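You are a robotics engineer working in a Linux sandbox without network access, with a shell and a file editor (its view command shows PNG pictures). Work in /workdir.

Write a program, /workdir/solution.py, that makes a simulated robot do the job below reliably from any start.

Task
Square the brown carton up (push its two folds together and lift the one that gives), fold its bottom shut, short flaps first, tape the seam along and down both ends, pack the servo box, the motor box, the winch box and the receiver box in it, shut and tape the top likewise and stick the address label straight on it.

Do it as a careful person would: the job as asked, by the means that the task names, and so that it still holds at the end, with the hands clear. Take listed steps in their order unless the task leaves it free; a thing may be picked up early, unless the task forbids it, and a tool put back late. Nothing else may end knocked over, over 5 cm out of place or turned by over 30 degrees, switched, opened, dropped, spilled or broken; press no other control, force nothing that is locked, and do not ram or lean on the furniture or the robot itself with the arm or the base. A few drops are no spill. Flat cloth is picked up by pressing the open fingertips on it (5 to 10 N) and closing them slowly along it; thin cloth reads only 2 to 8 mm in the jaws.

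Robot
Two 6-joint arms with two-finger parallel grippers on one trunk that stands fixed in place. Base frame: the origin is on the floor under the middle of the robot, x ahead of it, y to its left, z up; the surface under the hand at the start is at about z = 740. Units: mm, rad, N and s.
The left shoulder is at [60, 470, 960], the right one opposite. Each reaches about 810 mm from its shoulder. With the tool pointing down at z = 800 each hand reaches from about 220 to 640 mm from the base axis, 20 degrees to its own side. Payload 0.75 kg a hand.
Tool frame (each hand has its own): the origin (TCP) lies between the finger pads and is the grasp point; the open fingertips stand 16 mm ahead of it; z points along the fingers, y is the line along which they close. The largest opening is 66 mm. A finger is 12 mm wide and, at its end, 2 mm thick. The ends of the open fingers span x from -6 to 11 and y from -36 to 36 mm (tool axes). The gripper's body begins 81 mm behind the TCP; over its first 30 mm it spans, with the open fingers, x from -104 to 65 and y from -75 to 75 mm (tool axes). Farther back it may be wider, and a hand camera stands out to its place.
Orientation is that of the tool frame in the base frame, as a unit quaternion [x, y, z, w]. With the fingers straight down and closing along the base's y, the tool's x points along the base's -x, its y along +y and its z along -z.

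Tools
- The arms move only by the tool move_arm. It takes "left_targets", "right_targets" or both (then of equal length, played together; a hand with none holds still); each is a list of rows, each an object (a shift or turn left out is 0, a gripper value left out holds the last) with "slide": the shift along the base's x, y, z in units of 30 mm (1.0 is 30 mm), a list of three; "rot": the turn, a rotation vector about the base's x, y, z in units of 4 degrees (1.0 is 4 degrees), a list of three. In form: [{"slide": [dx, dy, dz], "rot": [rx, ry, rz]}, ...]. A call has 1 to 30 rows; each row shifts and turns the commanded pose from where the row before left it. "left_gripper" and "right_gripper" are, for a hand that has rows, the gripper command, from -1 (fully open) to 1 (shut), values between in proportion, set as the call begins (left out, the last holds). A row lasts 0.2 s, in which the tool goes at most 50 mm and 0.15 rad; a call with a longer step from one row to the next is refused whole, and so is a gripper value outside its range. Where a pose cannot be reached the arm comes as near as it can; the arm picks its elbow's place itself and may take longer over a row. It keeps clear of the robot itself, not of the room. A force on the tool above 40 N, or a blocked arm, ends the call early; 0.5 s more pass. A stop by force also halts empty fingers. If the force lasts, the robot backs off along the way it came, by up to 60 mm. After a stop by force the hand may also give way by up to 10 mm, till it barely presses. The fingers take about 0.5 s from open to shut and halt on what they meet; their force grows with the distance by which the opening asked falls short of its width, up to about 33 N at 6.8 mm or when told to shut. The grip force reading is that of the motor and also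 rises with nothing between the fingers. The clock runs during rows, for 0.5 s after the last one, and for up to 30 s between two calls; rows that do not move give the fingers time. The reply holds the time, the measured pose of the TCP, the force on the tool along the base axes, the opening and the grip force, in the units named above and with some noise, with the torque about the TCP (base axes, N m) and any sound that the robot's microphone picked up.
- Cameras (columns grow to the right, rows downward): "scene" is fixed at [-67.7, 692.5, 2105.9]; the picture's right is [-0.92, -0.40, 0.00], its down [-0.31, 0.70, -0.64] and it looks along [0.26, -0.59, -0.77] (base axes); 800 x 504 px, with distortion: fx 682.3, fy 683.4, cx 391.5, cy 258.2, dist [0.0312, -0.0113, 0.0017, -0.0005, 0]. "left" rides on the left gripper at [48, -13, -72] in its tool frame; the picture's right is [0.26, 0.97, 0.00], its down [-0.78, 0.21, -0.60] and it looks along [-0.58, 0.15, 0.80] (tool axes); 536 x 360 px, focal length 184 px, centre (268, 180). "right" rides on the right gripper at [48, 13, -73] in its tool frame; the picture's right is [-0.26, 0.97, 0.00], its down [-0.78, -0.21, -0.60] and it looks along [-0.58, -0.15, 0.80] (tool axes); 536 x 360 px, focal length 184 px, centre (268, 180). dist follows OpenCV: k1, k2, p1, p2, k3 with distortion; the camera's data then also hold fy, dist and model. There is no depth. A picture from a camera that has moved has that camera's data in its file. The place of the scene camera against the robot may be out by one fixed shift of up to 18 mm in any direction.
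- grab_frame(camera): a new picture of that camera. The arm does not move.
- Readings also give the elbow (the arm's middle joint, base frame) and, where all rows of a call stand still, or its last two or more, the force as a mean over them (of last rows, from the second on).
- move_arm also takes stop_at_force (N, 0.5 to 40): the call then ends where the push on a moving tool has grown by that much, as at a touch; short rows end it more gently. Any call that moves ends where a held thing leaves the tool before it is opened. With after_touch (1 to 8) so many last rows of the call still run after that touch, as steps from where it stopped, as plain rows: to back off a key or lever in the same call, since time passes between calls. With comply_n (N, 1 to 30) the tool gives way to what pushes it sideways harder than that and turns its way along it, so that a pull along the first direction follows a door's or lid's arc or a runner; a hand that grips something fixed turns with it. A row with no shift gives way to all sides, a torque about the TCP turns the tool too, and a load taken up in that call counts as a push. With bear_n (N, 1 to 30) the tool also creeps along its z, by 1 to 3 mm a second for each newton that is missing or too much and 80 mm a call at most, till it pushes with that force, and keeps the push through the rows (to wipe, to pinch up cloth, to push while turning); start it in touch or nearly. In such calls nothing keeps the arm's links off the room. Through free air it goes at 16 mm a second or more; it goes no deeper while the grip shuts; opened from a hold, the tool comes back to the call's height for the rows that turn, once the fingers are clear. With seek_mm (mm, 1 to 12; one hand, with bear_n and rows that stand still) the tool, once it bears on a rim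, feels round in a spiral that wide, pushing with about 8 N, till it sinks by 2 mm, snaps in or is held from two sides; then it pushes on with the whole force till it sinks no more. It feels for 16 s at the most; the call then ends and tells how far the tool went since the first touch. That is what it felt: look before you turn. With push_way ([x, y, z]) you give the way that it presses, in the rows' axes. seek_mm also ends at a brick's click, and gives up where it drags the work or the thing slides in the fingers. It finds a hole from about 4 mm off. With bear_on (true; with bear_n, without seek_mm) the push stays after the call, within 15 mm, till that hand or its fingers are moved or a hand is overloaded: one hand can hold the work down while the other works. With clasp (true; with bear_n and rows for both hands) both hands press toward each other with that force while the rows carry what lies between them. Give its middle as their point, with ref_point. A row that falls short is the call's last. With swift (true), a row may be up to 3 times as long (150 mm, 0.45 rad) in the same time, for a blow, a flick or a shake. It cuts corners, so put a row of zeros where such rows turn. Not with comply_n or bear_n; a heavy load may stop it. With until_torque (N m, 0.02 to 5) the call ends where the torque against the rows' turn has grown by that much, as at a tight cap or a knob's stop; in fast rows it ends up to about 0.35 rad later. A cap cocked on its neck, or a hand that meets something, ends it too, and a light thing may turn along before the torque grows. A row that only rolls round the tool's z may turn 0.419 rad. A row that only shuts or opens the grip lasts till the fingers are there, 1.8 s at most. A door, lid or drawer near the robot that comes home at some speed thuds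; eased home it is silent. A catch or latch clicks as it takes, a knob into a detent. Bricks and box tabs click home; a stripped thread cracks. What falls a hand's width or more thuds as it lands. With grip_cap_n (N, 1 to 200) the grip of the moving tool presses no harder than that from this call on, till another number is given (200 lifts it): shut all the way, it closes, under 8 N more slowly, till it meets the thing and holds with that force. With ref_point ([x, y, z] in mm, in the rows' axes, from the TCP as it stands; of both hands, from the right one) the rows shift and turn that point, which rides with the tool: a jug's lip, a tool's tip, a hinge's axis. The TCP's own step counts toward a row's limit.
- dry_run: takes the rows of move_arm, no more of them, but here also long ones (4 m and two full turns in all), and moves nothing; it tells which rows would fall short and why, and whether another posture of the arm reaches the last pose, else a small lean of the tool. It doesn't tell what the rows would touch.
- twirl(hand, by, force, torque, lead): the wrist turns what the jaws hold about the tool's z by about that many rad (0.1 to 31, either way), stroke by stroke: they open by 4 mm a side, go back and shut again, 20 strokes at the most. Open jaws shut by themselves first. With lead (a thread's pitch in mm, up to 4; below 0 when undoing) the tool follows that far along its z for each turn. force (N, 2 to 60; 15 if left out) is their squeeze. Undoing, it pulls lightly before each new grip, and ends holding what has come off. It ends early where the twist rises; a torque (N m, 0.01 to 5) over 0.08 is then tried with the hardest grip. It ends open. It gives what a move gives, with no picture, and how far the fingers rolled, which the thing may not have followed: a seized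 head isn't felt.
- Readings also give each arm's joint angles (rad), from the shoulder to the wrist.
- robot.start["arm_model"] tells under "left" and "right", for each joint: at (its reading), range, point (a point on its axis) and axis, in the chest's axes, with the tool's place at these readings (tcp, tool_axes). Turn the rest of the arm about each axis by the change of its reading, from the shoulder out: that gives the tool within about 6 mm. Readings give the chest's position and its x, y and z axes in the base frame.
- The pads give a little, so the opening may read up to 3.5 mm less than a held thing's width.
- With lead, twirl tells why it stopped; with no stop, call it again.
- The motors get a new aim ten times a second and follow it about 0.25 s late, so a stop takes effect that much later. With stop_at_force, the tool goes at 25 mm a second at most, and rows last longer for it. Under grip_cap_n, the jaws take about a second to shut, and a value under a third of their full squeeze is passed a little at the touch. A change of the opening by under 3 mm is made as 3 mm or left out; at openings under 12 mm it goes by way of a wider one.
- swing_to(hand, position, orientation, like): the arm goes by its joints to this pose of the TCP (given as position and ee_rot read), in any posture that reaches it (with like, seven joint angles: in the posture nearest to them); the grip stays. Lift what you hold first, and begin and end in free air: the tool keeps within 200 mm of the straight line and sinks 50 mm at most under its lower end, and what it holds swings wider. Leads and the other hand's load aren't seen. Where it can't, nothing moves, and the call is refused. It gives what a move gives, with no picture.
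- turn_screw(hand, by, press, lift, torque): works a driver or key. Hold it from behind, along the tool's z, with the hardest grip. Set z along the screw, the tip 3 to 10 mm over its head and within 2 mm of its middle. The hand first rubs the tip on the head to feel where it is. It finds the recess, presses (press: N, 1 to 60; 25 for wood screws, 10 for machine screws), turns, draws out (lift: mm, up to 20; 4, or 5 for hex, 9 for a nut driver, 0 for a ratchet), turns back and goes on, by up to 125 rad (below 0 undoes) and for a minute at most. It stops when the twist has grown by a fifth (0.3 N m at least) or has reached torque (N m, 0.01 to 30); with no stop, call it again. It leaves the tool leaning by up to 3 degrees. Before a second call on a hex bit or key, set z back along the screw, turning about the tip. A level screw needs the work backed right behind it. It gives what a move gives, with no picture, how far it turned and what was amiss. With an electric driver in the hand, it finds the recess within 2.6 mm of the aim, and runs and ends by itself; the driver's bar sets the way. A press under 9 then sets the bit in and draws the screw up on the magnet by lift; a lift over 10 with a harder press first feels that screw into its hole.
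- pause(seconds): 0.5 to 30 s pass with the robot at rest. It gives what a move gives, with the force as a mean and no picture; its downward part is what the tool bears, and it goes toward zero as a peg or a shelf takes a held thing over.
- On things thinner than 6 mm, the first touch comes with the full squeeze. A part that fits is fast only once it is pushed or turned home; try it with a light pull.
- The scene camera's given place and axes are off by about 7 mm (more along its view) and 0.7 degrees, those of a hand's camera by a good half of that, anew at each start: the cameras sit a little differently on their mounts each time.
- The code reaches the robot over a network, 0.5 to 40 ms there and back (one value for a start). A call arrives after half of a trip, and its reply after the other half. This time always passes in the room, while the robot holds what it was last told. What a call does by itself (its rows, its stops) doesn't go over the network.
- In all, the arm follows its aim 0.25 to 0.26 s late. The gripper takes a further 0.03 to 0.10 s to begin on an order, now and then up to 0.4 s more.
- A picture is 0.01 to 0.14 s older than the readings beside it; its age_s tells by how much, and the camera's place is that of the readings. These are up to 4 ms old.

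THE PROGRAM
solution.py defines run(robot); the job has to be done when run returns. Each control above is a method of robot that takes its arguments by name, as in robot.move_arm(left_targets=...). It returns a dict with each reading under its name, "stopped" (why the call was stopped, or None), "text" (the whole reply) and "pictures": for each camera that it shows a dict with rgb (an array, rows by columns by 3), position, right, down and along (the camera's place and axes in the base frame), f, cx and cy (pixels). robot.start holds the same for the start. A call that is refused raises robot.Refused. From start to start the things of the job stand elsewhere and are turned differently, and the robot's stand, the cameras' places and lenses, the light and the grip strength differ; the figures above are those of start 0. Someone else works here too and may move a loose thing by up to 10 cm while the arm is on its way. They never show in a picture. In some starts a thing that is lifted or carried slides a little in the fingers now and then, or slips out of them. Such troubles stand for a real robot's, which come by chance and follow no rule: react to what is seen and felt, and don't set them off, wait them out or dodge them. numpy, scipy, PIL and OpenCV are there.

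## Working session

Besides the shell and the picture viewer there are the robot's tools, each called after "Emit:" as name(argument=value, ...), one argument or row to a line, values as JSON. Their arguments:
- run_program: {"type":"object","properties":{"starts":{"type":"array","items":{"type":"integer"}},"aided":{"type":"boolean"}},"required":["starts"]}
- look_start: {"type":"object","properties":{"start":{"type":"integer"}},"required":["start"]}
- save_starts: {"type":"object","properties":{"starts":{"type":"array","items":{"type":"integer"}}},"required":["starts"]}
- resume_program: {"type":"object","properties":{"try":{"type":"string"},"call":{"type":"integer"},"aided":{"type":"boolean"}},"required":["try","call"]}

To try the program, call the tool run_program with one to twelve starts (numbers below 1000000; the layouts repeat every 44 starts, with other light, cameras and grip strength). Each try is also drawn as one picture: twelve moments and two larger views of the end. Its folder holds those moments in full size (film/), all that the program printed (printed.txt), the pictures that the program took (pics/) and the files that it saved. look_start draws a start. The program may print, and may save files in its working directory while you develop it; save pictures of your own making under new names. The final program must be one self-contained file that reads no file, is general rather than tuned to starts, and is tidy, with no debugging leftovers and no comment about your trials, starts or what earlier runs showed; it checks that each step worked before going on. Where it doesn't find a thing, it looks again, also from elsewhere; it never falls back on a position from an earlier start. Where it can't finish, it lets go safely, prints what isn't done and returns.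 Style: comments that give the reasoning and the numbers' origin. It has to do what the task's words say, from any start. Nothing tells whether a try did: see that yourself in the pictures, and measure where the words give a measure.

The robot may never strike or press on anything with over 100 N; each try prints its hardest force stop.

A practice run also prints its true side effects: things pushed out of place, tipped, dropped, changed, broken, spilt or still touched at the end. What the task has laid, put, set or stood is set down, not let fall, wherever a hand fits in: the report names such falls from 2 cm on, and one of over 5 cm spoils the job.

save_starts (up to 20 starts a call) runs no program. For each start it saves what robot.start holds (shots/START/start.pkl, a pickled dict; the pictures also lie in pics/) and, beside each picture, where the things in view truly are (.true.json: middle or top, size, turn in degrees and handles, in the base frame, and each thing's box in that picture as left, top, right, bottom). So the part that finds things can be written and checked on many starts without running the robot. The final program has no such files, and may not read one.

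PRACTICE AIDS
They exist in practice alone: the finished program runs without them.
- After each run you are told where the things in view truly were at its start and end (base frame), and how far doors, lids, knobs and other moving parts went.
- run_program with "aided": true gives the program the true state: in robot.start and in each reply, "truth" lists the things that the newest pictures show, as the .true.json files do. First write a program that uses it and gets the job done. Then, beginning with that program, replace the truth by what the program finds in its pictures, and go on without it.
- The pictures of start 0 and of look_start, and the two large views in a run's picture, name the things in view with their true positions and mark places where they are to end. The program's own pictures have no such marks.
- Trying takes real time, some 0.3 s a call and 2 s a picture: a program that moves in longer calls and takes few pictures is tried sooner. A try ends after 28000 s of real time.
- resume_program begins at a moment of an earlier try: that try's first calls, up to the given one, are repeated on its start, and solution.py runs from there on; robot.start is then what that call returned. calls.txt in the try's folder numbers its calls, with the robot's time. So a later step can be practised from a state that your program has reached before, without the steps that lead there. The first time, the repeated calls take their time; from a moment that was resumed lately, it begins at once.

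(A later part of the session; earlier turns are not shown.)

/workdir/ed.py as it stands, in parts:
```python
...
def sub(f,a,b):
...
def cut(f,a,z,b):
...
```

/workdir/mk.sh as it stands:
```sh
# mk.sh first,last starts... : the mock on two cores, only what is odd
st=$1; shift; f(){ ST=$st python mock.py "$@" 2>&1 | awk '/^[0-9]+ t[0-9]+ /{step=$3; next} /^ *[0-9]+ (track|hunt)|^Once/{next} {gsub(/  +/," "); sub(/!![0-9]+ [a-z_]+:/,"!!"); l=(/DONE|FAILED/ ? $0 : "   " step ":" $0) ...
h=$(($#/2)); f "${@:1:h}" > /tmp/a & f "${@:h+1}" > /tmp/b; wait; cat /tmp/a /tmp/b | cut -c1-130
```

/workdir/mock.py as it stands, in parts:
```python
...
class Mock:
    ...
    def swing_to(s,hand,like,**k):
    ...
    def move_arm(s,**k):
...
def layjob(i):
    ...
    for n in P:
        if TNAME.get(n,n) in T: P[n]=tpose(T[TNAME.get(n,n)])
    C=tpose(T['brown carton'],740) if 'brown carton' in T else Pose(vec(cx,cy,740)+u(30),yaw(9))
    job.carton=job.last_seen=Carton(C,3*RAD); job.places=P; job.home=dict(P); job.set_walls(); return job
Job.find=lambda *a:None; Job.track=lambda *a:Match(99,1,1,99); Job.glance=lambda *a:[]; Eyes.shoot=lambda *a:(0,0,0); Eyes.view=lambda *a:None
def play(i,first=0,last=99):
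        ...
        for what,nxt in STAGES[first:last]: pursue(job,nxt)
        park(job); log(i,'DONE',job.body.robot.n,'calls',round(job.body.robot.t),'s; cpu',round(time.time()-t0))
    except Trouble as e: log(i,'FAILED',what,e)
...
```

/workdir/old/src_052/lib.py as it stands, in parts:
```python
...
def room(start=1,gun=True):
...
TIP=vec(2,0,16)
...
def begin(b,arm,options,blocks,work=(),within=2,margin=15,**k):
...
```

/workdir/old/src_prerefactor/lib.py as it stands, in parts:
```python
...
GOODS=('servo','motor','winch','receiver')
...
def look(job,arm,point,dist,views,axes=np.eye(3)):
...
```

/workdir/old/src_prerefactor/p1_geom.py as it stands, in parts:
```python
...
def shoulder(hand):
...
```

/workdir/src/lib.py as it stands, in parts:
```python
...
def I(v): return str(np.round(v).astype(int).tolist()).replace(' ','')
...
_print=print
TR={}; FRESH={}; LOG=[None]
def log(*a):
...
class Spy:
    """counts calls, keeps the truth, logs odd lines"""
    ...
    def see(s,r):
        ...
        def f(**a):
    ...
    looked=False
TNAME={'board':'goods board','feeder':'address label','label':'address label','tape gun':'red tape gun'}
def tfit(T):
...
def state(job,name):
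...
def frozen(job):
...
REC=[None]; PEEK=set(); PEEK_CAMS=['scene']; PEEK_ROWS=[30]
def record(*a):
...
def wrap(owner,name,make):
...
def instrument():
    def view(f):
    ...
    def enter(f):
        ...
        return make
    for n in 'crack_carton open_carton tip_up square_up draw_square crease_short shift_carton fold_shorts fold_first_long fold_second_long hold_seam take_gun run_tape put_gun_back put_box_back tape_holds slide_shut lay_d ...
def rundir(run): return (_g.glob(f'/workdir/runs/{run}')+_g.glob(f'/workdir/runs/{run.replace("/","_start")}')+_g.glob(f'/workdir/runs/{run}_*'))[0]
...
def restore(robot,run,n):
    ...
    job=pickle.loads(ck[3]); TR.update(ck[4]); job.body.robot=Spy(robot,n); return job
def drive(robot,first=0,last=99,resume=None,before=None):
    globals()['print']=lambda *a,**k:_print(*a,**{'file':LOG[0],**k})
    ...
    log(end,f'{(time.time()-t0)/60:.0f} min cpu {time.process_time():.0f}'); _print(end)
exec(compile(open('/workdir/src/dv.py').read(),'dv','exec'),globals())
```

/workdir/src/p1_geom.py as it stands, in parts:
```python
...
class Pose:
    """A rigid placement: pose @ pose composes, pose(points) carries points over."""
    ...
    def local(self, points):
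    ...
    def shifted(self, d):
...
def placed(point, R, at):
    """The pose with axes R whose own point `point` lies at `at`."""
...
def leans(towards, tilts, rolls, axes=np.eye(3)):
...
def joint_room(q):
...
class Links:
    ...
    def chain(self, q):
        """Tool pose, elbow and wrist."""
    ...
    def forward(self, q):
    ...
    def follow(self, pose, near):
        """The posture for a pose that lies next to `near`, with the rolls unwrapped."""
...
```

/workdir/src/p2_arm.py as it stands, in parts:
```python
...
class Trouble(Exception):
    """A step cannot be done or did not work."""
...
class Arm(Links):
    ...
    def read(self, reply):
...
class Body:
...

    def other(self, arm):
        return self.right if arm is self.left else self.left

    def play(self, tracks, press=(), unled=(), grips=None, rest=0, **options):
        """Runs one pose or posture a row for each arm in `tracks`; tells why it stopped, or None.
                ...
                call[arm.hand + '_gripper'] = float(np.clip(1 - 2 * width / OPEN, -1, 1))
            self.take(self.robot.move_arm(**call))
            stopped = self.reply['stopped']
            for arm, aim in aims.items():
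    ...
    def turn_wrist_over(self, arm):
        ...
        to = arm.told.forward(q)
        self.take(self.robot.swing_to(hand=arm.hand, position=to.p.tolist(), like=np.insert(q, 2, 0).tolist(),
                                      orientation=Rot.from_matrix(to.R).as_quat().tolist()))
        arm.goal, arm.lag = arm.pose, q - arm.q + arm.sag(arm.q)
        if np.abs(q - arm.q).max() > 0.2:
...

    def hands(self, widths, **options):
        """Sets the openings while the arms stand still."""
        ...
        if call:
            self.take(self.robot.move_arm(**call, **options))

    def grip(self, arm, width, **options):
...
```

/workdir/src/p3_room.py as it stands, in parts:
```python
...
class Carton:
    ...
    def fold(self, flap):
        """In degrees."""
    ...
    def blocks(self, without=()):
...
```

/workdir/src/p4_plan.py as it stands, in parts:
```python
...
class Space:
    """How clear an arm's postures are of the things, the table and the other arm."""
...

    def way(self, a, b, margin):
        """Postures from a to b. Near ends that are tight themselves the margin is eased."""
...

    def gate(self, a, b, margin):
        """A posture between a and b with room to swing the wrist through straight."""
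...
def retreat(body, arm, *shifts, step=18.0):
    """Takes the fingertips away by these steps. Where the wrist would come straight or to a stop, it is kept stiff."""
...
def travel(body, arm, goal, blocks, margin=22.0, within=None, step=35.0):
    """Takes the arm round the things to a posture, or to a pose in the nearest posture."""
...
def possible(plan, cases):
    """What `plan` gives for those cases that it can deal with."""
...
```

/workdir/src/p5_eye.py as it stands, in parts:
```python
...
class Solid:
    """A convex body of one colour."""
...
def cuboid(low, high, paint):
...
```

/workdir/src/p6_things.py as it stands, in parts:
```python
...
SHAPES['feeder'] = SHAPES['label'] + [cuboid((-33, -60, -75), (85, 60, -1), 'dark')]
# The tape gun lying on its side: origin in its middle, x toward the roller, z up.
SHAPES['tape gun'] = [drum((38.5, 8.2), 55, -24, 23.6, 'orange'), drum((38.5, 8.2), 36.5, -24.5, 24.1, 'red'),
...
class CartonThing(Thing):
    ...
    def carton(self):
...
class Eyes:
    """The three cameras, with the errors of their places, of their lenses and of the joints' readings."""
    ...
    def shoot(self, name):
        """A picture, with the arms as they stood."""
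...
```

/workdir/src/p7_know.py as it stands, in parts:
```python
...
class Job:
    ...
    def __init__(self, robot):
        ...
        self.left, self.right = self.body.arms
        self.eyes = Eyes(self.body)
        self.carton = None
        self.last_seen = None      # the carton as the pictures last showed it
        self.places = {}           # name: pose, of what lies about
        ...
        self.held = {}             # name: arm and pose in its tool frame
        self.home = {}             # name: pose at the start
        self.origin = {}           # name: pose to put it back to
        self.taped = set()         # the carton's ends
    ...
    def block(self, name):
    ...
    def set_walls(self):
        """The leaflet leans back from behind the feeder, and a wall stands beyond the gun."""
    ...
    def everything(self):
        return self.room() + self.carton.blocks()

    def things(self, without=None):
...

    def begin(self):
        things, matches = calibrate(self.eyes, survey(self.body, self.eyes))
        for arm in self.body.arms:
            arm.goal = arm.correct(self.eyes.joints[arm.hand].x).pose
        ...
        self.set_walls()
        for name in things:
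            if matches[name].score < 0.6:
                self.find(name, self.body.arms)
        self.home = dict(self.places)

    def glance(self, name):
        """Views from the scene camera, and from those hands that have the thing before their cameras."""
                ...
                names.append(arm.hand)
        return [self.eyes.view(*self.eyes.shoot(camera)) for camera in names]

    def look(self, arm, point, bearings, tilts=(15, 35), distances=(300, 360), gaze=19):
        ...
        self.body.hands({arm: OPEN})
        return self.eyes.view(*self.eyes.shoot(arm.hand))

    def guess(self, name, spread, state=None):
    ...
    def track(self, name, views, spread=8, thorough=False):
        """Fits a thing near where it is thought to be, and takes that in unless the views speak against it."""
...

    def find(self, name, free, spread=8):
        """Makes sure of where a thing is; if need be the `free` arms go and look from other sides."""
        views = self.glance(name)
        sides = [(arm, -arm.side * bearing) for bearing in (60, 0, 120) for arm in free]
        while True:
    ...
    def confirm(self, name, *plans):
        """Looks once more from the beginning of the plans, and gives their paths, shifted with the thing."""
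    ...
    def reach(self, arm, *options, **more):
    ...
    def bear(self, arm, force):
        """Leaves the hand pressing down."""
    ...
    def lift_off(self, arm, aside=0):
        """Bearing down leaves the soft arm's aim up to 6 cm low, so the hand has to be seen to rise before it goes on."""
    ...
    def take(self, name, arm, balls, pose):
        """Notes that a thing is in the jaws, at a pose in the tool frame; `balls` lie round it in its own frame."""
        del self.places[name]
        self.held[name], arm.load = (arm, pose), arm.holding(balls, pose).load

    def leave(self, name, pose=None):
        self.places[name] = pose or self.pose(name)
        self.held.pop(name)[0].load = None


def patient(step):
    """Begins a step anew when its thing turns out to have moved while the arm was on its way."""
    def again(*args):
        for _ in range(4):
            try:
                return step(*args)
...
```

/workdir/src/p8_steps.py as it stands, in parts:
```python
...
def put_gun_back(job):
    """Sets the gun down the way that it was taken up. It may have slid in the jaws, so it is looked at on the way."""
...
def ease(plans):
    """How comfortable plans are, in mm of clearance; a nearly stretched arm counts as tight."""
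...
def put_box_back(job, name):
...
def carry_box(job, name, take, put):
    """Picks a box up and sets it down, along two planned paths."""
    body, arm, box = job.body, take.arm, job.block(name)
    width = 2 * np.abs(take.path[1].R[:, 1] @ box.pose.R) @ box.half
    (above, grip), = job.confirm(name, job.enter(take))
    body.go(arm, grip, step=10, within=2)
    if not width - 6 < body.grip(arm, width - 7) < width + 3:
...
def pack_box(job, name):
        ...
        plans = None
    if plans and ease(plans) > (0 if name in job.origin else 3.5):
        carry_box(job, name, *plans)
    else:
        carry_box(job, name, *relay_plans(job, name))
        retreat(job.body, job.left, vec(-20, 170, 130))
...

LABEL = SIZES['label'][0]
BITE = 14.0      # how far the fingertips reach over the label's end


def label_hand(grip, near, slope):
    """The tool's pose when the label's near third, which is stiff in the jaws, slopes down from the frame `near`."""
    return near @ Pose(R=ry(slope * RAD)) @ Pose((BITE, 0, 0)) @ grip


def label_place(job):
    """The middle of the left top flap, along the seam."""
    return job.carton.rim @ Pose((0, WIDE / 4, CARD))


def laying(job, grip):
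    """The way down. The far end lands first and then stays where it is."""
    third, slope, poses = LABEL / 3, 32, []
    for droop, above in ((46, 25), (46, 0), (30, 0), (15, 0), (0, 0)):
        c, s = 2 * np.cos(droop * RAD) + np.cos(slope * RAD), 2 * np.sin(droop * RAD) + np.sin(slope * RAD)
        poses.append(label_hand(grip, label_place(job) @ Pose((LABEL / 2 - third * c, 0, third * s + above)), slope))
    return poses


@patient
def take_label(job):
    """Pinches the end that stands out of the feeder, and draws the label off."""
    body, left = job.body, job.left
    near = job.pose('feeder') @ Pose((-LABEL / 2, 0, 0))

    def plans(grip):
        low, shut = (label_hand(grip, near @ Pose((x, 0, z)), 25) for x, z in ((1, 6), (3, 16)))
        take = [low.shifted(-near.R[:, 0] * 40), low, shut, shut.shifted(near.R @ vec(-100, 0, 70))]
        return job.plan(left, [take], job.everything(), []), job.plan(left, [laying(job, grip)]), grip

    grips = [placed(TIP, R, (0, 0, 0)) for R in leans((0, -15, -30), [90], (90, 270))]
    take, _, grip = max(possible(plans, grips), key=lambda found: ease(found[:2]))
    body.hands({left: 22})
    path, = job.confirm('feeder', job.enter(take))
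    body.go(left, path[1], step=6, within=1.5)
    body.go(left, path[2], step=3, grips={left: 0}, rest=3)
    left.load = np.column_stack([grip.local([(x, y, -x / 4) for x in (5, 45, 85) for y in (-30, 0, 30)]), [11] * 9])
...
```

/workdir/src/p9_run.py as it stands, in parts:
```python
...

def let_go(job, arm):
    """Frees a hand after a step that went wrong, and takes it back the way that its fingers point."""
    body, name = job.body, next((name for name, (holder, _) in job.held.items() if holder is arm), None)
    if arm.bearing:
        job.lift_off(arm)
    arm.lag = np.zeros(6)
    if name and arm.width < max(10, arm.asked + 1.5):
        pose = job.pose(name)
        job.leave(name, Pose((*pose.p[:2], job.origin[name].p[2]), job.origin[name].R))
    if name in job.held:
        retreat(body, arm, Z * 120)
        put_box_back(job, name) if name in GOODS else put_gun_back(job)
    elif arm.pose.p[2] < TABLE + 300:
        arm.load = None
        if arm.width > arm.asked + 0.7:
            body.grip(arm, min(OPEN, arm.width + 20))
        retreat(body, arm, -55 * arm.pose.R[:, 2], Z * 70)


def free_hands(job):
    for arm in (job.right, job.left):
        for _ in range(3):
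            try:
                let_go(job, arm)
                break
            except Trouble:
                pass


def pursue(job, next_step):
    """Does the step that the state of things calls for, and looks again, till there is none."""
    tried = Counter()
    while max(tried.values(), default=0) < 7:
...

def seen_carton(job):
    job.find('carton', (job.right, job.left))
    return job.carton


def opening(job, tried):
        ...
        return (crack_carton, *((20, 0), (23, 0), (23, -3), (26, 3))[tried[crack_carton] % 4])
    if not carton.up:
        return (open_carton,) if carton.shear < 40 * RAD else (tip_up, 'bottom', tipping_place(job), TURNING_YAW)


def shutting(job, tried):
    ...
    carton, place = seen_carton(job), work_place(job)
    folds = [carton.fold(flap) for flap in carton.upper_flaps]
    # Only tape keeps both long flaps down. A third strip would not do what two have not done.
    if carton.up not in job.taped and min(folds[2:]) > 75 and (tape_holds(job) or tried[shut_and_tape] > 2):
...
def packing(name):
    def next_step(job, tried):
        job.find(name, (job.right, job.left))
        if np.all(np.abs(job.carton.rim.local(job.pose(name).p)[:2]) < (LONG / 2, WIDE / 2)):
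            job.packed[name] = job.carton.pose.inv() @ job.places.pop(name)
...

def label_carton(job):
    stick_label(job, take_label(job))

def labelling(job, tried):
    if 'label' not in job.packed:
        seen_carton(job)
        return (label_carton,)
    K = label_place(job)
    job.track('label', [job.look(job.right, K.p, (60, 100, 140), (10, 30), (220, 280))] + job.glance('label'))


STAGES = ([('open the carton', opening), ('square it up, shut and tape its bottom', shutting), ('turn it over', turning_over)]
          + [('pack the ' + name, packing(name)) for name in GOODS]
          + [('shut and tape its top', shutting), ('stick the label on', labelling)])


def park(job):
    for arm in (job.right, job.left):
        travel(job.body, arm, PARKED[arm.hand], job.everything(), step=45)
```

View /workdir/v/a.png

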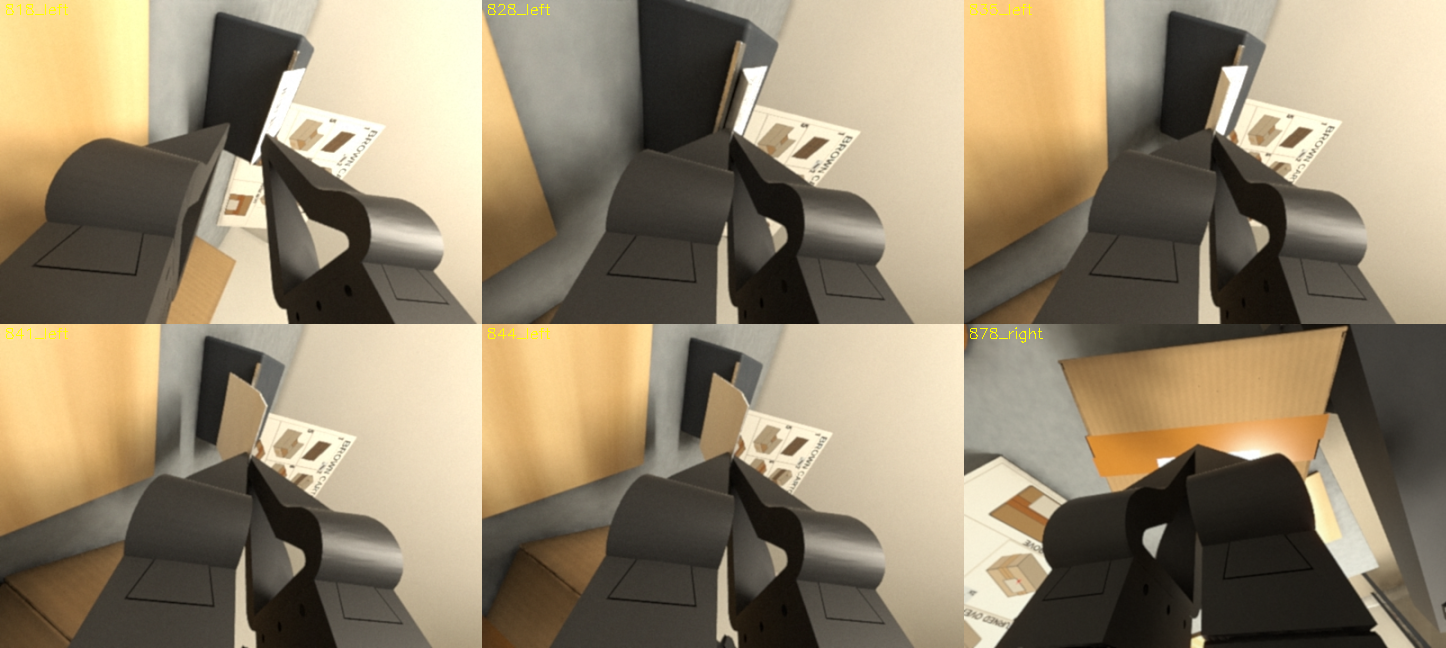

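```bash
cd /workdir; cat > /tmp/e.py <<'EOF'
from ed import *
# refusals become troubles
sub('p2', """    def other(self, arm):""", """    def call(self, control, **arguments):
        try:
            self.take(getattr(self.robot, control)(**arguments))
        except self.robot.Refused as refusal:
            raise Trouble('the robot refused a move (%s)' % refusal)

    def other(self, arm):""")
sub('p2', "            self.take(self.robot.move_arm(**call))\n", "            self.call('move_arm', **call)\n")
sub('p2', """        self.take(self.robot.swing_to(hand=arm.hand, position=to.p.tolist(), like=np.insert(q, 2, 0).tolist(),
                                      orientation=Rot.from_matrix(to.R).as_quat().tolist()))
""", """        self.call('swing_to', hand=arm.hand, position=to.p.tolist(), orientation=Rot.from_matrix(to.R).as_quat().tolist(),
                  like=np.insert(q, 2, 0).tolist())
""")
sub('p2', "            self.take(self.robot.move_arm(**call, **options))\n", "            self.call('move_arm', **call, **options)\n")
# label in the hand
sub('p6', "# The tape gun lying on its side", """# Held by one end, the label bends 13 degrees down after its first third.
SHAPES['loose label'] = [cuboid((0, -38, 0), (38, 38, 0.5), 'white'),
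                         Solid(Pose((38, 0, 0), ry(13 * RAD))(list(product((0, 76), (-38, 38), (0, 0.5)))), 'white')]
# The tape gun lying on its side""")
sub('p7', "        self.eyes = Eyes(self.body)\n        self.carton = None\n", "        self.eyes = self.carton = None\n")
sub('p7', "        return self.room() + self.carton.blocks()\n", "        return self.room() + self.carton.blocks() if self.carton else UNSEEN_ROOM\n")
sub('p7', "    def begin(self):\n", "    def begin(self):\n        self.eyes = Eyes(self.body)\n")
sub('p7', """        for name in things:
            if matches[name].score < 0.6:
                self.find(name, self.body.arms)
        self.home = dict(self.places)
""", """        self.unsure = [name for name in things if matches[name].score < 0.6]
""")
sub('p7', "        self.home = {}             # name: pose at the start\n", "        self.unsure = []           # what the survey has not shown clearly\n        self.home = {}             # name: pose at the start\n")
sub('p7', """    def find(self, name, free, spread=8):
        \"\"\"Makes sure of where a thing is; if need be the `free` arms go and look from other sides.\"\"\"
        views = self.glance(name)
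""", """    def find(self, name, arms=None, spread=8):
        \"\"\"Makes sure of where a thing is; if need be, those of the arms that are free go and look from other sides.\"\"\"
        views = self.glance(name)
        free = [arm for arm in arms or (self.right, self.left) if arm.load is None and not arm.bearing]
""")
sub('p7', "        del self.places[name]\n", "        self.places.pop(name, None)\n")
sub('p7', """    def leave(self, name, pose=None):
        self.places[name] = pose or self.pose(name)
        self.held.pop(name)[0].load = None
""", """    def leave(self, name, pose=None):
        self.places[name] = pose or self.pose(name)
        self.forget(name)

    def forget(self, name):
        self.held.pop(name)[0].load = None

    def park(self, arm):
        travel(self.body, arm, PARKED[arm.hand], self.everything(), step=45)
""")
cut('p8', "LABEL = SIZES['label'][0]", None, '''LABEL = SIZES['label'][0]
BITE = 14.0      # how far the fingertips reach over the label's end
LABEL_BALLS = np.array([(x, y, -x / 6, 11) for x in (20, 60, 100) for y in (-30, 0, 30)])


def label_place(job):
    """The middle of the left top flap, along the seam."""
    return job.carton.rim @ Pose((0, WIDE / 4, CARD))


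def laying(job, grip):
    """The way down, for a hand's pose on the label's near end. The far end lands first and then stays where it is."""
    third, slope, poses = LABEL / 3, 32 * RAD, []
    for droop, above in ((46, 25), (46, 0), (30, 0), (15, 0), (0, 0)):
        near = third * (2 * ry(droop * RAD) + ry(slope)) @ -X + (LABEL / 2, 0, above)
        poses.append(label_place(job) @ Pose(near, ry(slope)) @ grip)
    return poses


@patient
def take_label(job):
    """Pinches the end that stands out of the feeder, and draws the label off."""
    body, left, feeder = job.body, job.left, job.pose('feeder')

    def plans(grip):
        low, shut = (feeder @ Pose((x - LABEL / 2, 0, z), ry(25 * RAD)) @ grip for x, z in ((1, 6), (3, 16)))
        take = [low.shifted(-feeder.R[:, 0] * 40), low, shut, shut.shifted(feeder.R @ vec(-100, 0, 70))]
        return job.plan(left, [take], job.everything(), []), job.plan(left, [laying(job, grip)]), grip

    grips = [placed(TIP, R, (BITE, 0, 0)) for R in leans((0, -15, -30), [90], (90, 270))]
    take, _, grip = max(possible(plans, grips), key=lambda found: ease(found[:2]))
    body.hands({left: 22})
    path, = job.confirm('feeder', job.enter(take))
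    body.go(left, path[1], step=6, within=1.5)
    body.go(left, path[2], step=3, grips={left: 0}, rest=3)
    job.take('loose label', left, LABEL_BALLS, grip.inv())
    body.go(left, path[3], step=6)


@patient
def stick_label(job):
    """The right fingertips stick the label's far end down, the left hand lets go, and the rest is pressed on."""
    body, left, right = job.body, job.left, job.right

    def hover():
        return job.reach(left, [laying(job, job.held['loose label'][1].inv())])

    job.confirm('carton', hover())
    # The label is too thin to be felt in the jaws, and the left camera sees only its edge.
    views = [job.look(right, label_place(job)([0, 0, 50]), (110, 140, 170), (25, 45), (200, 260)), job.see('scene')]
    job.track('carton', views, 3)
    match = job.track('loose label', views, 4)
    if match.shown > 25 and match.part < 0.2:
        job.forget('loose label')
        raise Trouble('the label is not in the jaws')
    path, K = hover().path, label_place(job)
    body.go(left, path[1], step=5, within=1.5)
    body.go(left, *path[2:], step=4, within=1.5)
    job.forget('loose label')
    job.packed['label'] = job.carton.pose.inv() @ K
    body.hands({right: 0})
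    press_label(job, 1)
    body.go(left, path[-1].shifted(Z * 5), step=2, grips={left: 13}, rest=3)
    body.go(left, path[-1].shifted(K.R @ vec(-30, 0, 9)), step=4)
    retreat(body, left, K.R @ vec(-30, 0, 60), vec(0, 120, 60))
    press_on(job, (0, -1))


def press_label(job, third):
    """Leaves the right fingertips pressing on one of the label's thirds."""
    spot = job.pose('label') @ Pose((third * LABEL / 3, 0, 0))
    plan = job.reach(job.right, [[placed(TIP, R, spot([0, 0, z])) for z in (30, 5)]
                                 for R in leans((40, 70, 100), (0, 15, 30), (0, 90, 180, 270))])
    job.body.go(job.right, plan.path[1], step=8, within=2)
    job.bear(job.right, 8)


def press_on(job, thirds):
    job.body.hands({job.right: 0})
    for third in thirds:
        if job.right.bearing:
            job.lift_off(job.right)
        press_label(job, third)
    job.lift_off(job.right)
''')
sub('p7', """    def glance(self, name):""", """    def see(self, camera):
        return self.eyes.view(*self.eyes.shoot(camera))

    def glance(self, name):""")
sub('p7', "        return [self.eyes.view(*self.eyes.shoot(camera)) for camera in names]\n", "        return [self.see(camera) for camera in names]\n")
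sub('p7', "        return self.eyes.view(*self.eyes.shoot(arm.hand))\n", "        return self.see(arm.hand)\n")
# packing
sub('p8', """    body, arm, box = job.body, take.arm, job.block(name)
""", """    body, arm, box = job.body, take.arm, job.block(name)
    if put.room < -job.leeway:
        raise Trouble('there is no room to put the %s down' % name)
""")
sub('p8', """    if plans and ease(plans) > (0 if name in job.origin else 3.5):
        carry_box(job, name, *plans)
    else:
""", """    if plans and ease(plans) > (6 if name in job.origin else 9.5) - 2 * job.leeway:
        carry_box(job, name, *plans)
    else:
        job.park(job.right)
""")
cut('p9', "def let_go(job, arm):", "def pursue", '''def let_go(job, arm):
    """Frees a hand after a step that went wrong, and takes it back the way that its fingers point."""
    body, name = job.body, next((name for name, (holder, _) in job.held.items() if holder is arm), None)
    if arm.bearing:
        job.lift_off(arm)
    arm.lag = np.zeros(6)
    if name == 'loose label':      # it would stick wherever it was put
        return retreat(body, arm, Z * 50)
    if name and arm.width < max(10, arm.asked + 1.5):
        pose = job.pose(name)
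        job.leave(name, Pose((*pose.p[:2], job.origin[name].p[2]), job.origin[name].R))
    if name in job.held:
        retreat(body, arm, Z * 120)
        put_box_back(job, name) if name in GOODS else put_gun_back(job)
    elif arm.pose.p[2] < TABLE + 300:
        if arm.width > arm.asked + 0.7:
            body.grip(arm, min(OPEN, arm.width + 20))
        retreat(body, arm, -55 * arm.pose.R[:, 2], Z * 70)


def free_hands(job):
    """Takes both hands out of the work and out of each other's way, as far as that can be done."""
    for action, arm in product((let_go, Job.park), (job.right, job.left)):
        for _ in range(3):
            try:
                action(job, arm)
                break
            except Trouble:
                pass


''')
sub('p9', """def seen_carton(job):
    job.find('carton', (job.right, job.left))
    return job.carton
""", """def surveying(job, tried):
    if not job.carton:
        return (Job.begin,)
    while job.unsure:
        job.find(job.unsure[-1])
        job.unsure.pop()
    job.home = dict(job.places)


def seen_carton(job):
    job.find('carton')
    return job.carton
""")
sub('p9', "        job.find(name, (job.right, job.left))\n", "        job.find(name)\n")
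sub('p9', "    folds = [carton.fold(flap) for flap in carton.upper_flaps]\n", "    if not carton.up:\n        return (tip_up, 'top', place, WORK_YAW) if job.taped else opening(job, tried)\n    folds = [carton.fold(flap) for flap in carton.upper_flaps]\n")
cut('p9', "def label_carton(job):", None, '''def labelling(job, tried):
    seen_carton(job)
    if 'loose label' in job.held:
        return (stick_label,)
    if 'label' not in job.packed:
        job.find('feeder')
        return (take_label,)
    K = label_place(job)
    views = [job.look(job.right, K.p, (60, 100, 140), (10, 30), (220, 280)), job.see('scene')]
    job.track('carton', views, 3)
    # A part that still stands up does not show where it would lie.
    if job.track('label', views).part < 0.85 and tried[press_on] < 2:
        return press_on, (1, 0, -1)
    off, askew = label_place(job).gap(job.pose('label'))
    print('The label lies %.0f mm from the middle of its flap and %.0f degrees from straight.' % (off, askew / RAD))


STAGES = ([('find the things', surveying), ('open the carton', opening), ('square it up, shut and tape its bottom', shutting),
           ('turn it over', turning_over)] + [('pack the ' + name, packing(name)) for name in GOODS]
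          + [('shut and tape its top', shutting), ('stick the label on', labelling)])


def run(robot):
    job, stages = Job(robot), list(STAGES)
    try:
        while stages:
            pursue(job, stages[0][1])
            del stages[0]
    except Trouble as trouble:
        print('Stopped, as %s. Not done: %s.' % (trouble, '; '.join(what for what, _ in stages)))
    free_hands(job)
    job.body.hands({arm: OPEN for arm in job.body.arms})
''')
EOF
python /tmp/e.py
python - <<'EOF'
import re
s=open('/workdir/src/lib.py').read()
i=s.index("def drive("); j=s.index("exec(compile(open('/workdir/src/dv.py')")
s=s[:i]+'''class Abort(Exception): pass
LIMIT=[5]; FAILS=Counter()
def drive(robot,first=0,last=99,resume=None,before=None):
    globals()['print']=lambda *a,**k:_print(*a,**{'file':LOG[0],**k})
    LOG[0]=open('log.txt','w'); REC[0]=open('rec.pkl','wb'); instrument(); t0=time.time()
    def fh(f):
        def g(job):
            FAILS['all']+=1
            if FAILS['all']>=LIMIT[0]: raise Abort('too many troubles')
            f(job)
        return g
    wrap(None,'free_hands',fh)
    try:
        job=restore(robot,*resume) if resume else Job(Spy(robot))
        job.body.job=job
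        for a in job.body.arms: a.bearing=getattr(a,'bearing',False)
        if before: before(job)
        for k,(what,nxt) in list(enumerate(STAGES))[first:last]:
            record('ck',job.body.robot.n,what,frozen(job),dict(TR)); log(f'== {job.body.robot.n} stage {k} {what}'); pursue(job,nxt)
            if k==0:
                t=TR.get('brown carton')
                if t: job.gauge=(job.carton.pose.p-t['centre'])*(1,1,0)
                log('gauge',I(job.gauge),*[n.split()[0][:2]+state(job,n).replace(' ','') for n in job.places])
        LIMIT[0]=99; free_hands(job); job.body.hands({arm: OPEN for arm in job.body.arms}); end='DONE'
    except Exception as e:
        end='FAILED '+repr(e)[:80]; log(traceback.format_exc(limit=-4) if not isinstance(e,(Trouble,Abort)) else '')
    log(end,f'{(time.time()-t0)/60:.0f} min cpu {time.process_time():.0f}'); _print(end)
'''+s[j:]
s=s.replace("take_label stick_label'.split()","take_label stick_label press_on return_gun'.split()").replace("'label':'address label',","'label':'address label','loose label':'address label',")
open('/workdir/src/lib.py','w').write(s)
s=open('/workdir/mock.py').read()
s=s.replace("park(job); log","free_hands(job); log").replace("Job.find=lambda *a:None;","Job.find=lambda *a:None; Job.see=lambda *a:None;").replace("job.set_walls(); return job","job.set_walls(); job.eyes=Eyes(job.body); return job")
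open('/workdir/mock.py','w').write(s)
EOF
time bash mk.sh 0,99 0 1 2 3 4 5
```

```text
   open_carton: left room 5 (-80, 35, 120) slack 43 q5 0.6
   crease_short: left room 5 (-63, 55, 180) slack 12 q5 0.5
   fold_shorts: left room 6 (-63, 55, -90) slack 24 q5 0.6
   take_gun: right room 0 (13, 12, 180) slack 147 q5 -0.7
   put_gun_back: right room 0 (66, 60, -78) slack 147 q5 -1.6
   pack_box: right room 6 (-5, 15, -180) slack 280 q5 1.0
   pack_box: MOCK: out of reach right [ 223. -382.1 1555.6] [ 4.3 -0.7 1.2 -3.8 1.6 0.5]
   pack_box: MOCK: out of reach right [ 286.9 -409.4 1451.3] [ 7.1 -0.8 1.5 -0.9 0.9 -0.1]
   pack_box: MOCK: out of reach right [ 362.2 -427.6 961.6] [ 6.5 -0.3 2.2 -0.1 0.9 -2.8]
   pack_box: MOCK: out of reach right [ 380.8 -429.2 860.8] [ 6.5 -0. 2.4 -0.1 0.6 -2.8]
   pack_box: MOCK: out of reach right [ 397.8 -430.7 774. ] [ 6.4 0.3 2.3 -0.2 0.3 -2.7]
   pack_box: MOCK: out of reach right [ 395.7 -430.5 784.7] [ 6.4 0.2 2.4 -0.2 0.3 -2.7]
   pack_box: MOCK: out of reach right [ 360.1 -427.4 973. ] [ 6.5 -0.3 2.2 -0.1 1. -2.8]
   pack_box: MOCK: out of reach right [ 362.4 -447.1 971.8] [ 6.4 -0.3 2.2 -0.1 1. -2.8]
   pack_box: MOCK: out of reach right [ -34.1 -760. 937.7] [ 4.5 -0.3 2.3 -0.1 0.8 -0.9]
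   pack_box: MOCK: out of reach right [-170.9 -276.5 906.2] [ 2.5 -0.2 2.4 -0.1 0.6 0.9]
   pack_box: right room 6 (175, 8, 180) slack 237 q5 1.4
   pack_box: right room 6 (-5, 15, -180) slack 253 q5 1.1
   pack_box: right room 6 (175, 24, 0) slack 180 q5 1.8
   fold_first_long: left room 3 (-41, 100, 180) slack 76 q5 1.2
   take_gun: right room 0 (13, 12, 180) slack 147 q5 -0.7
   put_gun_back: right room 0 (66, 60, -78) slack 147 q5 -1.6
   press_on:The label lies 0 mm from the middle of its flap and 0 degrees from straight.
0 DONE 341 calls 867 s; cpu 8
   take_gun: right room 0 (20, 12, 180) slack 202 q5 -0.6
   put_gun_back: right room 0 (81, 60, -78) slack 202 q5 -1.7
   pack_box: right room 6 (-5, 32, 0) slack 299 q5 0.8
   pack_box: MOCK: out of reach right [ 257.5 88.1 1302.1] [ 1. 0.6 0.2 -2.3 -1.3 1.9]
   pack_box: right room 6 (175, 8, 180) slack 215 q5 1.4
   pack_box: right room 6 (-5, 24, 0) slack 252 q5 1.0
   pack_box: right room 6 (175, 32, 0) slack 151 q5 1.9
   fold_first_long: left room 3 (-41, 100, 180) slack 183 q5 1.4
   take_gun: right room 0 (20, 12, 180) slack 202 q5 -0.6
   run_tape: right room 6 (44, 99, 41) slack 186 q5 -1.4
   put_gun_back: right room 0 (81, 60, -78) slack 202 q5 -1.7
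   press_on:The label lies 0 mm from the middle of its flap and 0 degrees from straight.
1 DONE 344 calls 837 s; cpu 8
   take_gun: right room 0 (18, 13, -161) slack 162 q5 -0.6
   run_tape: MOCK: arms 10 apart at 109
   put_gun_back: right room 0 (81, 60, -78) slack 162 q5 -1.6
   pack_box: right room 6 (-5, 22, -180) slack 226 q5 0.9
   pack_box: right room 6 (175, 22, 180) slack 135 q5 1.7
   pack_box: right room 6 (-5, 8, 180) slack 165 q5 1.3
   pack_box: right room 6 (175, 32, 0) slack 99 q5 2.0
   take_gun: right room 0 (18, 13, -161) slack 162 q5 -0.6
   run_tape: MOCK: arms 10 apart at 296
   put_gun_back: right room 0 (81, 60, -78) slack 162 q5 -1.6
   press_on:The label lies 0 mm from the middle of its flap and 0 degrees from straight.
2 DONE 352 calls 848 s; cpu 8
   take_gun: right room 0 (67, 9, -122) slack 299 q5 -0.7
   put_gun_back: right room 0 (81, 60, -78) slack 299 q5 -1.4
   pack_box: right room 6 (-5, 24, 0) slack 234 q5 1.0
   pack_box: right room 6 (175, 15, 180) slack 165 q5 1.5
   pack_box: right room 6 (-5, 8, 180) slack 174 q5 1.3
   pack_box: right room 6 (175, 8, -180) slack 157 q5 1.5
   fold_first_long: left room 3 (-41, 100, 180) slack 207 q5 1.5
   take_gun: right room 0 (67, 9, -122) slack 299 q5 -0.7
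   put_gun_back: right room 0 (81, 60, -78) slack 299 q5 -1.4
   press_on:The label lies 0 mm from the middle of its flap and 0 degrees from straight.
3 DONE 378 calls 902 s; cpu 11
   take_gun: right room 0 (38, 13, -161) slack 210 q5 -0.6
   put_gun_back: right room 0 (81, 60, -78) slack 210 q5 -1.5
   pack_box: right room 6 (-5, 32, 0) slack 267 q5 0.9
   pack_box: right room 6 (175, 32, 0) slack 147 q5 1.7
   pack_box: right room 6 (-5, 8, 180) slack 185 q5 1.3
   pack_box: right room 6 (175, 32, 0) slack 129 q5 1.9
   fold_first_long: left room 3 (-41, 100, 180) slack 207 q5 1.5
   take_gun: right room 0 (38, 13, -161) slack 210 q5 -0.6
   put_gun_back: right room 0 (81, 60, -78) slack 210 q5 -1.5
   press_on:The label lies 0 mm from the middle of its flap and 0 degrees from straight.
4 DONE 351 calls 864 s; cpu 9
   open_carton: left room 4 (-105, 30, -150) slack 79 q5 0.8
   take_gun: right room 0 (25, 13, -161) slack 232 q5 -0.6
   run_tape: MOCK: arms 11 apart at 109
   put_gun_back: right room 0 (66, 60, -78) slack 232 q5 -1.6
   pack_box: right room 6 (-5, 15, -180) slack 264 q5 1.0
   pack_box: MOCK: out of reach right [ 259.4 -158.6 1464.2] [ 0.5 0.3 0.2 1.3 1.6 -1.3]
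   pack_box: right room 6 (175, 8, 180) slack 223 q5 1.4
   pack_box: right room 6 (-5, 32, 0) slack 288 q5 0.9
   pack_box: right room 6 (175, 8, 180) slack 199 q5 1.5
   fold_first_long: left room 3 (-41, 100, 180) slack 137 q5 1.4
   take_gun: right room 0 (25, 13, -161) slack 232 q5 -0.6
   run_tape: right room 6 (44, 99, 41) slack 180 q5 -1.4
   put_gun_back: right room 0 (66, 60, -78) slack 232 q5 -1.6
   press_on:The label lies 0 mm from the middle of its flap and 0 degrees from straight.
5 DONE 332 calls 825 s; cpu 8
real	0m28.384s
user	0m52.813s
sys	0m0.064s
```

```bash
cd /workdir; cat > /tmp/d.py <<'EOF'
import sys; sys.path.insert(0,'/workdir'); from mock import *
import lib
lib.tape_shows=lambda j,v:np.ones(1,bool)
ow=Space.way
def way(s,a,b,m):
    t=time.time(); w=ow(s,a,b,m)
    L=sum(np.abs(y-x)@REACH for x,y in zip(w,w[1:])); D=np.abs(b-a)@REACH
    if L>D+500 or time.time()-t>1.5:
        print([f.name for f in traceback.extract_stack()][-6:-1],s.arm.hand,'L',round(L),'D',round(D),'t %.1f'%(time.time()-t),'room',round(s.room(a)),round(s.room(b)),'m',m)
        for q in w: print('    ',q.round(1),I(s.arm.forward(q).p))
    return w
Space.way=way
for i in sys.argv[1:]: play(int(i))
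EOF
python /tmp/d.py 0 1 5 2>&1 | cut -c1-160
```

```text
['again', 'fold_second_long', 'reach', 'enter', 'travel'] right L 1989 D 1435 t 0.0 room 76 30 m 15
     [ 0.6 -0.1  1.6  0.   1.6 -0.3] [348,-282,1059]
     [ 0.6 -0.   1.3  0.   1.9 -0.3] [348,-282,1153]
     [-0.1 -0.8  2.6  0.6  1.2  0.1] [230,-377,986]
['pursue', 'shut_and_tape', 'put_gun_back', 'enter', 'travel'] right L 3638 D 3112 t 0.1 room 36 45 m 15
     [ 1.4 -0.7  2.4  0.9 -0.6 -1.2] [200,-155,1226]
     [ 1.5 -0.8  2.3  1.3 -0.5 -1.7] [182,-182,1281]
     [-0.8  0.5  1.6 -2.2 -1.6 -0.5] [436,-644,936]
['again', 'tip_up', 'reach', 'enter', 'travel'] right L 3033 D 2160 t 0.2 room 26 11 m 15
     [-0.4  0.6  2.   0.8  2.  -1.2] [316,-436,912]
     [-0.5  0.4  2.1  0.5  1.9 -1.2] [265,-486,934]
     [ 1.7 -0.1  1.7 -1.1  2.  -0.2] [178,-199,1158]
     [ 1.5  0.1  2.3 -1.   1.4  0.7] [249,-252,947]
['again', 'pack_box', 'carry_box', 'enter', 'travel'] right L 3269 D 1830 t 0.4 room 41 2 m 15
     [-0.1  0.   1.9 -0.   1.5 -0. ] [355,-512,973]
     [-0.3  0.2  1.6  1.2  1.3 -2.2] [530,-443,1089]
     [1.2 0.6 1.5 0.7 0.5 2.7] [195,113,861]
     [1.1 0.7 1.3 0.1 0.9 2.6] [294,46,824]
['again', 'pack_box', 'carry_box', 'enter', 'travel'] right L 4423 D 2159 t 1.4 room 2 54 m 15
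     [1.1 0.7 1.3 0.1 0.9 2.6] [294,46,824]
     [1.7 0.5 1.3 0.6 0.4 2.3] [-49,162,1015]
     [ 1.1 -1.   1.2 -1.2  0.9  1. ] [170,-580,1574]
     [ 0.2 -0.3  2.2 -0.1  1.  -2.8] [360,-427,973]
  MOCK: out of reach right [ 223.  -382.1 1555.6] [ 4.3 -0.7  1.2 -3.8  1.6  0.5]
  MOCK: out of reach right [ 286.9 -409.4 1451.3] [ 7.1 -0.8  1.5 -0.9  0.9 -0.1]
  MOCK: out of reach right [ 362.2 -427.6  961.6] [ 6.5 -0.3  2.2 -0.1  0.9 -2.8]
  MOCK: out of reach right [ 380.8 -429.2  860.8] [ 6.5 -0.   2.4 -0.1  0.6 -2.8]
  MOCK: out of reach right [ 397.8 -430.7  774. ] [ 6.4  0.3  2.3 -0.2  0.3 -2.7]
  MOCK: out of reach right [ 397.8 -430.7  774. ] [ 6.4  0.3  2.3 -0.2  0.3 -2.7]
  MOCK: out of reach right [ 395.7 -430.5  784.7] [ 6.4  0.2  2.4 -0.2  0.3 -2.7]
  MOCK: out of reach right [ 360.1 -427.4  973. ] [ 6.5 -0.3  2.2 -0.1  1.  -2.8]
['again', 'pack_box', 'carry_box', 'enter', 'travel'] right L 4896 D 4346 t 0.2 room 55 28 m 15
     [ 6.5 -0.3  2.2 -0.1  1.  -2.8] [360,-427,973]
     [ 1.  -0.2  2.5 -0.2  0.5  2.4] [232,-230,884]
     [1.  0.5 1.6 0.1 0.9 2.6] [291,-54,830]
  MOCK: out of reach right [ 362.4 -447.1  971.8] [ 6.4 -0.3  2.2 -0.1  1.  -2.8]
  MOCK: out of reach right [ -34.1 -760.   937.7] [ 4.5 -0.3  2.3 -0.1  0.8 -0.9]
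  MOCK: out of reach right [-170.9 -276.5  906.2] [ 2.5 -0.2  2.4 -0.1  0.6  0.9]
['again', 'fold_first_long', 'reach', 'enter', 'travel'] left L 1405 D 817 t 0.1 room 63 4 m 15
     [ 1.5  0.7  1.4 -1.1  0.5 -1.7] [206,-157,911]
     [ 1.5  0.3  1.5 -1.1  0.3 -1.8] [140,-152,1101]
     [ 1.4  0.8  1.5 -2.3  1.3 -0.6] [301,-101,973]
     [ 1.4  0.9  1.6 -2.4  1.2 -0.4] [288,-107,905]
['pursue', 'shut_and_tape', 'put_gun_back', 'enter', 'travel'] right L 3638 D 2996 t 0.1 room 24 45 m 15
     [ 1.4 -0.6  2.6  0.6 -0.8 -0.8] [200,-155,1145]
     [ 1.5 -0.8  2.5  0.9 -0.7 -1.2] [182,-182,1200]
     [-0.8  0.5  1.6 -2.2 -1.6 -0.5] [436,-644,936]
The label lies 0 mm from the middle of its flap and 0 degrees from straight.
0 DONE 341 calls 867 s; cpu 9
['pursue', 'shut_and_tape', 'put_gun_back', 'enter', 'travel'] right L 3129 D 2544 t 0.1 room 25 16 m 15
     [ 1.5 -0.3  2.1  0.8 -0.7 -1.1] [200,-44,1226]
     [ 1.5 -0.3  1.7  1.2 -0.5 -1.7] [184,-59,1390]
     [-0.8  0.4  1.9 -2.4 -1.7 -0.7] [370,-576,936]
['again', 'tip_up', 'reach', 'enter', 'travel'] right L 3222 D 2271 t 0.1 room 26 65 m 15
     [-0.1  0.6  1.9  1.   1.9 -1.1] [337,-337,912]
     [-0.2  0.6  1.6  0.9  2.1 -1.1] [383,-384,964]
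     [ 1.2 -0.8  2.4  0.4  0.9 -1.3] [76,-226,1052]
     [ 1.3 -0.5  2.8  1.   0.4 -1.9] [72,-206,912]
['again', 'pack_box', 'carry_box', 'enter', 'travel'] right L 3359 D 1539 t 0.3 room 34 43 m 15
     [ 1.2  1.   0.9 -2.9 -0.7  2.7] [289,159,824]
     [ 1.4  0.8  0.7 -2.7 -0.8  2.6] [144,238,1024]
     [ 1.4  0.9  0.2 -2.8 -1.2  2.8] [147,206,1141]
     [ 0.7  0.5  0.2 -1.9 -1.4  1.3] [282,-38,1416]
     [ 0.8  0.1  1.5 -1.8 -0.7  0.2] [358,9,1217]
     [ 0.9  0.1  1.8 -1.3 -0.4  1.7] [369,-1,1084]
  MOCK: out of reach right [ 257.5   88.1 1302.1] [ 1.   0.6  0.2 -2.3 -1.3  1.9]
['again', 'fold_first_long', 'reach', 'enter', 'travel'] left L 1494 D 898 t 0.1 room 74 4 m 15
     [ 1.5  0.4  1.7 -1.   0.6 -0.1] [205,-52,914]
     [ 1.6  0.1  1.6 -1.   0.6 -0.2] [153,-71,1118]
     [ 1.3  0.6  2.  -2.4  1.5 -0.4] [302,8,966]
     [ 1.3  0.7  2.1 -2.5  1.4 -0.2] [288,4,905]
['again', 'fold_second_long', 'reach', 'enter', 'travel'] right L 2249 D 1550 t 0.0 room 74 30 m 15
     [ 0.8  0.2  1.6  0.   1.4 -0. ] [347,-170,978]
     [ 0.5 -0.8  2.5  0.6  0.9  0.6] [222,-285,1038]
     [ 0.6 -0.4  2.8  1.4  0.4 -0.3] [231,-265,899]
The label lies 0 mm from the middle of its flap and 0 degrees from straight.
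1 DONE 344 calls 837 s; cpu 8
['again', 'fold_second_long', 'reach', 'enter', 'travel'] right L 2050 D 1447 t 0.0 room 76 30 m 15
     [ 0.7  0.1  1.5  0.   1.6 -0.2] [348,-219,1059]
     [ 0.7  0.1  1.1  0.   1.9 -0.2] [348,-219,1153]
     [ 0.4 -0.7  2.5  0.5  0.9  0.5] [230,-314,986]
  MOCK: arms 11 apart at 109
['again', 'tip_up', 'reach', 'enter', 'travel'] right L 3443 D 2126 t 0.1 room 26 3 m 15
     [-0.2  0.7  1.8  0.9  2.  -1.1] [346,-384,912]
     [-0.3  0.5  2.   0.6  1.8 -1.1] [290,-422,892]
     [ 0.1 -0.8  2.4  1.8  0.6 -0.9] [336,-344,1233]
     [ 0.2 -1.   3.   1.5  0.7  0.1] [230,-306,996]
     [ 0.6 -0.4  3.   2.6  0.7 -0.9] [263,-262,941]
['again', 'pack_box', 'carry_box', 'enter', 'travel'] right L 2647 D 1323 t 0.1 room 33 3 m 15
     [0.3 0.6 1.2 0.3 2.  0.5] [402,-283,954]
     [0.4 0.5 1.  0.9 2.  0.1] [395,-176,1092]
     [ 0.9  0.6  1.3 -0.2  1.3  2.7] [377,-89,889]
     [ 1.3  0.9  1.1 -0.7  1.6  2.7] [297,-26,864]
     [1.2 1.  0.8 0.1 1.1 2.7] [293,107,824]
['again', 'pack_box', 'carry_box', 'enter', 'travel'] right L 4567 D 2318 t 0.5 room 3 54 m 15
     [1.2 1.  0.8 0.1 1.1 2.7] [293,107,824]
     [1.4 0.8 0.7 0.3 0.7 2.3] [129,248,987]
     [1.4 0.7 0.2 0.2 1.3 2.4] [131,156,1216]
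     [ 0.2  0.1  0.2  1.6  1.7 -2.4] [206,-243,1505]
     [ 0.4 -0.2  2.1 -0.1  1.  -2.6] [361,-364,973]
  MOCK: out of reach right [ 259.4 -158.6 1464.2] [ 0.5  0.3  0.2  1.3  1.6 -1.3]
['again', 'fold_first_long', 'reach', 'enter', 'travel'] left L 1395 D 834 t 0.1 room 74 4 m 15
     [ 1.5  0.5  1.5 -0.9  0.7 -0.2] [205,-100,914]
     [ 1.6  0.3  1.4 -1.   0.6 -0.2] [158,-117,1123]
     [ 1.4  0.7  1.8 -2.4  1.4 -0.4] [302,-39,969]
     [ 1.4  0.8  1.9 -2.5  1.4 -0.3] [288,-44,905]
['again', 'fold_second_long', 'reach', 'enter', 'travel'] right L 2209 D 1532 t 0.0 room 74 30 m 15
     [ 0.7  0.1  1.7  0.   1.3 -0.1] [347,-218,978]
     [ 0.1 -0.9  2.5  0.7  1.2  0.3] [222,-333,1038]
     [ 0.2 -0.5  2.9  1.2  0.7 -0.3] [231,-313,899]
['stick_label', 'hover', 'reach', 'enter', 'travel'] left L 2080 D 1548 t 0.0 room 18 24 m 15
     [ 1.2  0.4  2.1  0.9 -0.7 -1.9] [364,38,901]
     [ 1.2  0.2  2.1  1.2 -0.6 -2.2] [338,55,974]
     [ 1.1  0.7  1.2 -2.2 -0.2  0.8] [359,-157,949]
The label lies 0 mm from the middle of its flap and 0 degrees from straight.
5 DONE 332 calls 825 s; cpu 8
```

```bash
cd /workdir; cat > /tmp/e.py <<'EOF'
from ed import *
cut('p4', "    def way(self, a, b, margin):", "    def gate(self", '''    def handy(self, q, like):
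        """Whether rows of tool poses can lead through a posture: wrist and elbow bent, and the wrist off the shoulder's axis."""
        out = np.hypot(*self.arm.shoulder.local(self.arm.chain(q)[2])[:2])
        return joint_room(q) > 0.1 and q[4] * np.sign(like[4]) > 0.25 and q[2] > 0.6 and out > 130 and q[1] + q[2] > 0

    def way(self, a, b, margin):
        """Postures from a to b, from two random trees. Near ends that are tight themselves the margin is eased."""
        ends = [(q, self.room(q) - 1.5) for q in (a, b)]

        def need(q):
            return min([margin] + [r + 0.04 * max(0, np.abs(q - e) @ REACH - 60) for e, r in ends])

        if self.free(a, b, need):
            return [a, b]
        rng = np.random.default_rng(1)
        trees = [[a]], [[b]]
        for k in range(4000):
            mine, theirs = trees[k % 2], trees[1 - k % 2]
            aim = mine[rng.integers(len(mine))][-1]
            if k % 3 == 0 or k < 12:      # most ways out lead up, or back along the fingers
                here = self.arm.forward(aim)
                aim = self.arm.follow(here.shifted(Z * rng.uniform(20, 120) - here.R[:, 2] * rng.uniform(0, 60)), aim)
            else:
                aim = aim + rng.normal(size=6) * rng.choice([25, 60, 130]) / REACH
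            near, meet = (min(tree, key=lambda branch: np.abs(branch[-1] - aim) @ REACH) for tree in (mine, theirs))
            if self.handy(aim, a) and self.free(near[-1], aim, need):
                mine.append(near + [aim])
                if self.free(aim, meet[-1], need):
                    path = (mine[-1] + meet[::-1])[::1 if k % 2 else -1]
                    return self.shortened(self.shortened(path, need)[::-1], need)
        raise Trouble('the %s arm finds no free way' % self.arm.hand)

    def shortened(self, path, need):
        path = [a + t * (b - a) for a, b in zip(path, path[1:]) for t in (0, 0.33, 0.67)] + path[-1:]
        kept = [0]
        while kept[-1] < len(path) - 1:
            i = kept[-1]
            kept.append(next(j for j in range(len(path) - 1, i, -1) if j == i + 1 or self.free(path[i], path[j], need)))
        return [path[i] for i in kept]

''')
EOF
python /tmp/e.py; sed -i 's/if L>D+500 or/if L>D+900 or/' /tmp/d.py; python /tmp/d.py 0 1 5 2>&1 | cut -c1-160; ST=0,5 python mock.py 1 | grep -A3 "tip_up\|lay_down"
```

```text
The label lies 0 mm from the middle of its flap and 0 degrees from straight.
0 DONE 336 calls 828 s; cpu 9
The label lies 0 mm from the middle of its flap and 0 degrees from straight.
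1 DONE 344 calls 820 s; cpu 9
  MOCK: arms 11 apart at 109
The label lies 0 mm from the middle of its flap and 0 degrees from straight.
5 DONE 331 calls 803 s; cpu 9
29 t78 tip_up bottom [352,-186] 
37 t99 shift_carton [352,-165] 
44 t110 square_up [352,-165] 
44 t110 draw_square [352,-165] 
--
140 t345 lay_down [386,-168]
161 t391 tip_up top [336,-316] 
171 t417 pack_box servo box
     right room 6 (-5, 32, 0) slack 299 q5 0.8
1 DONE 189 calls 459 s; cpu 5
```

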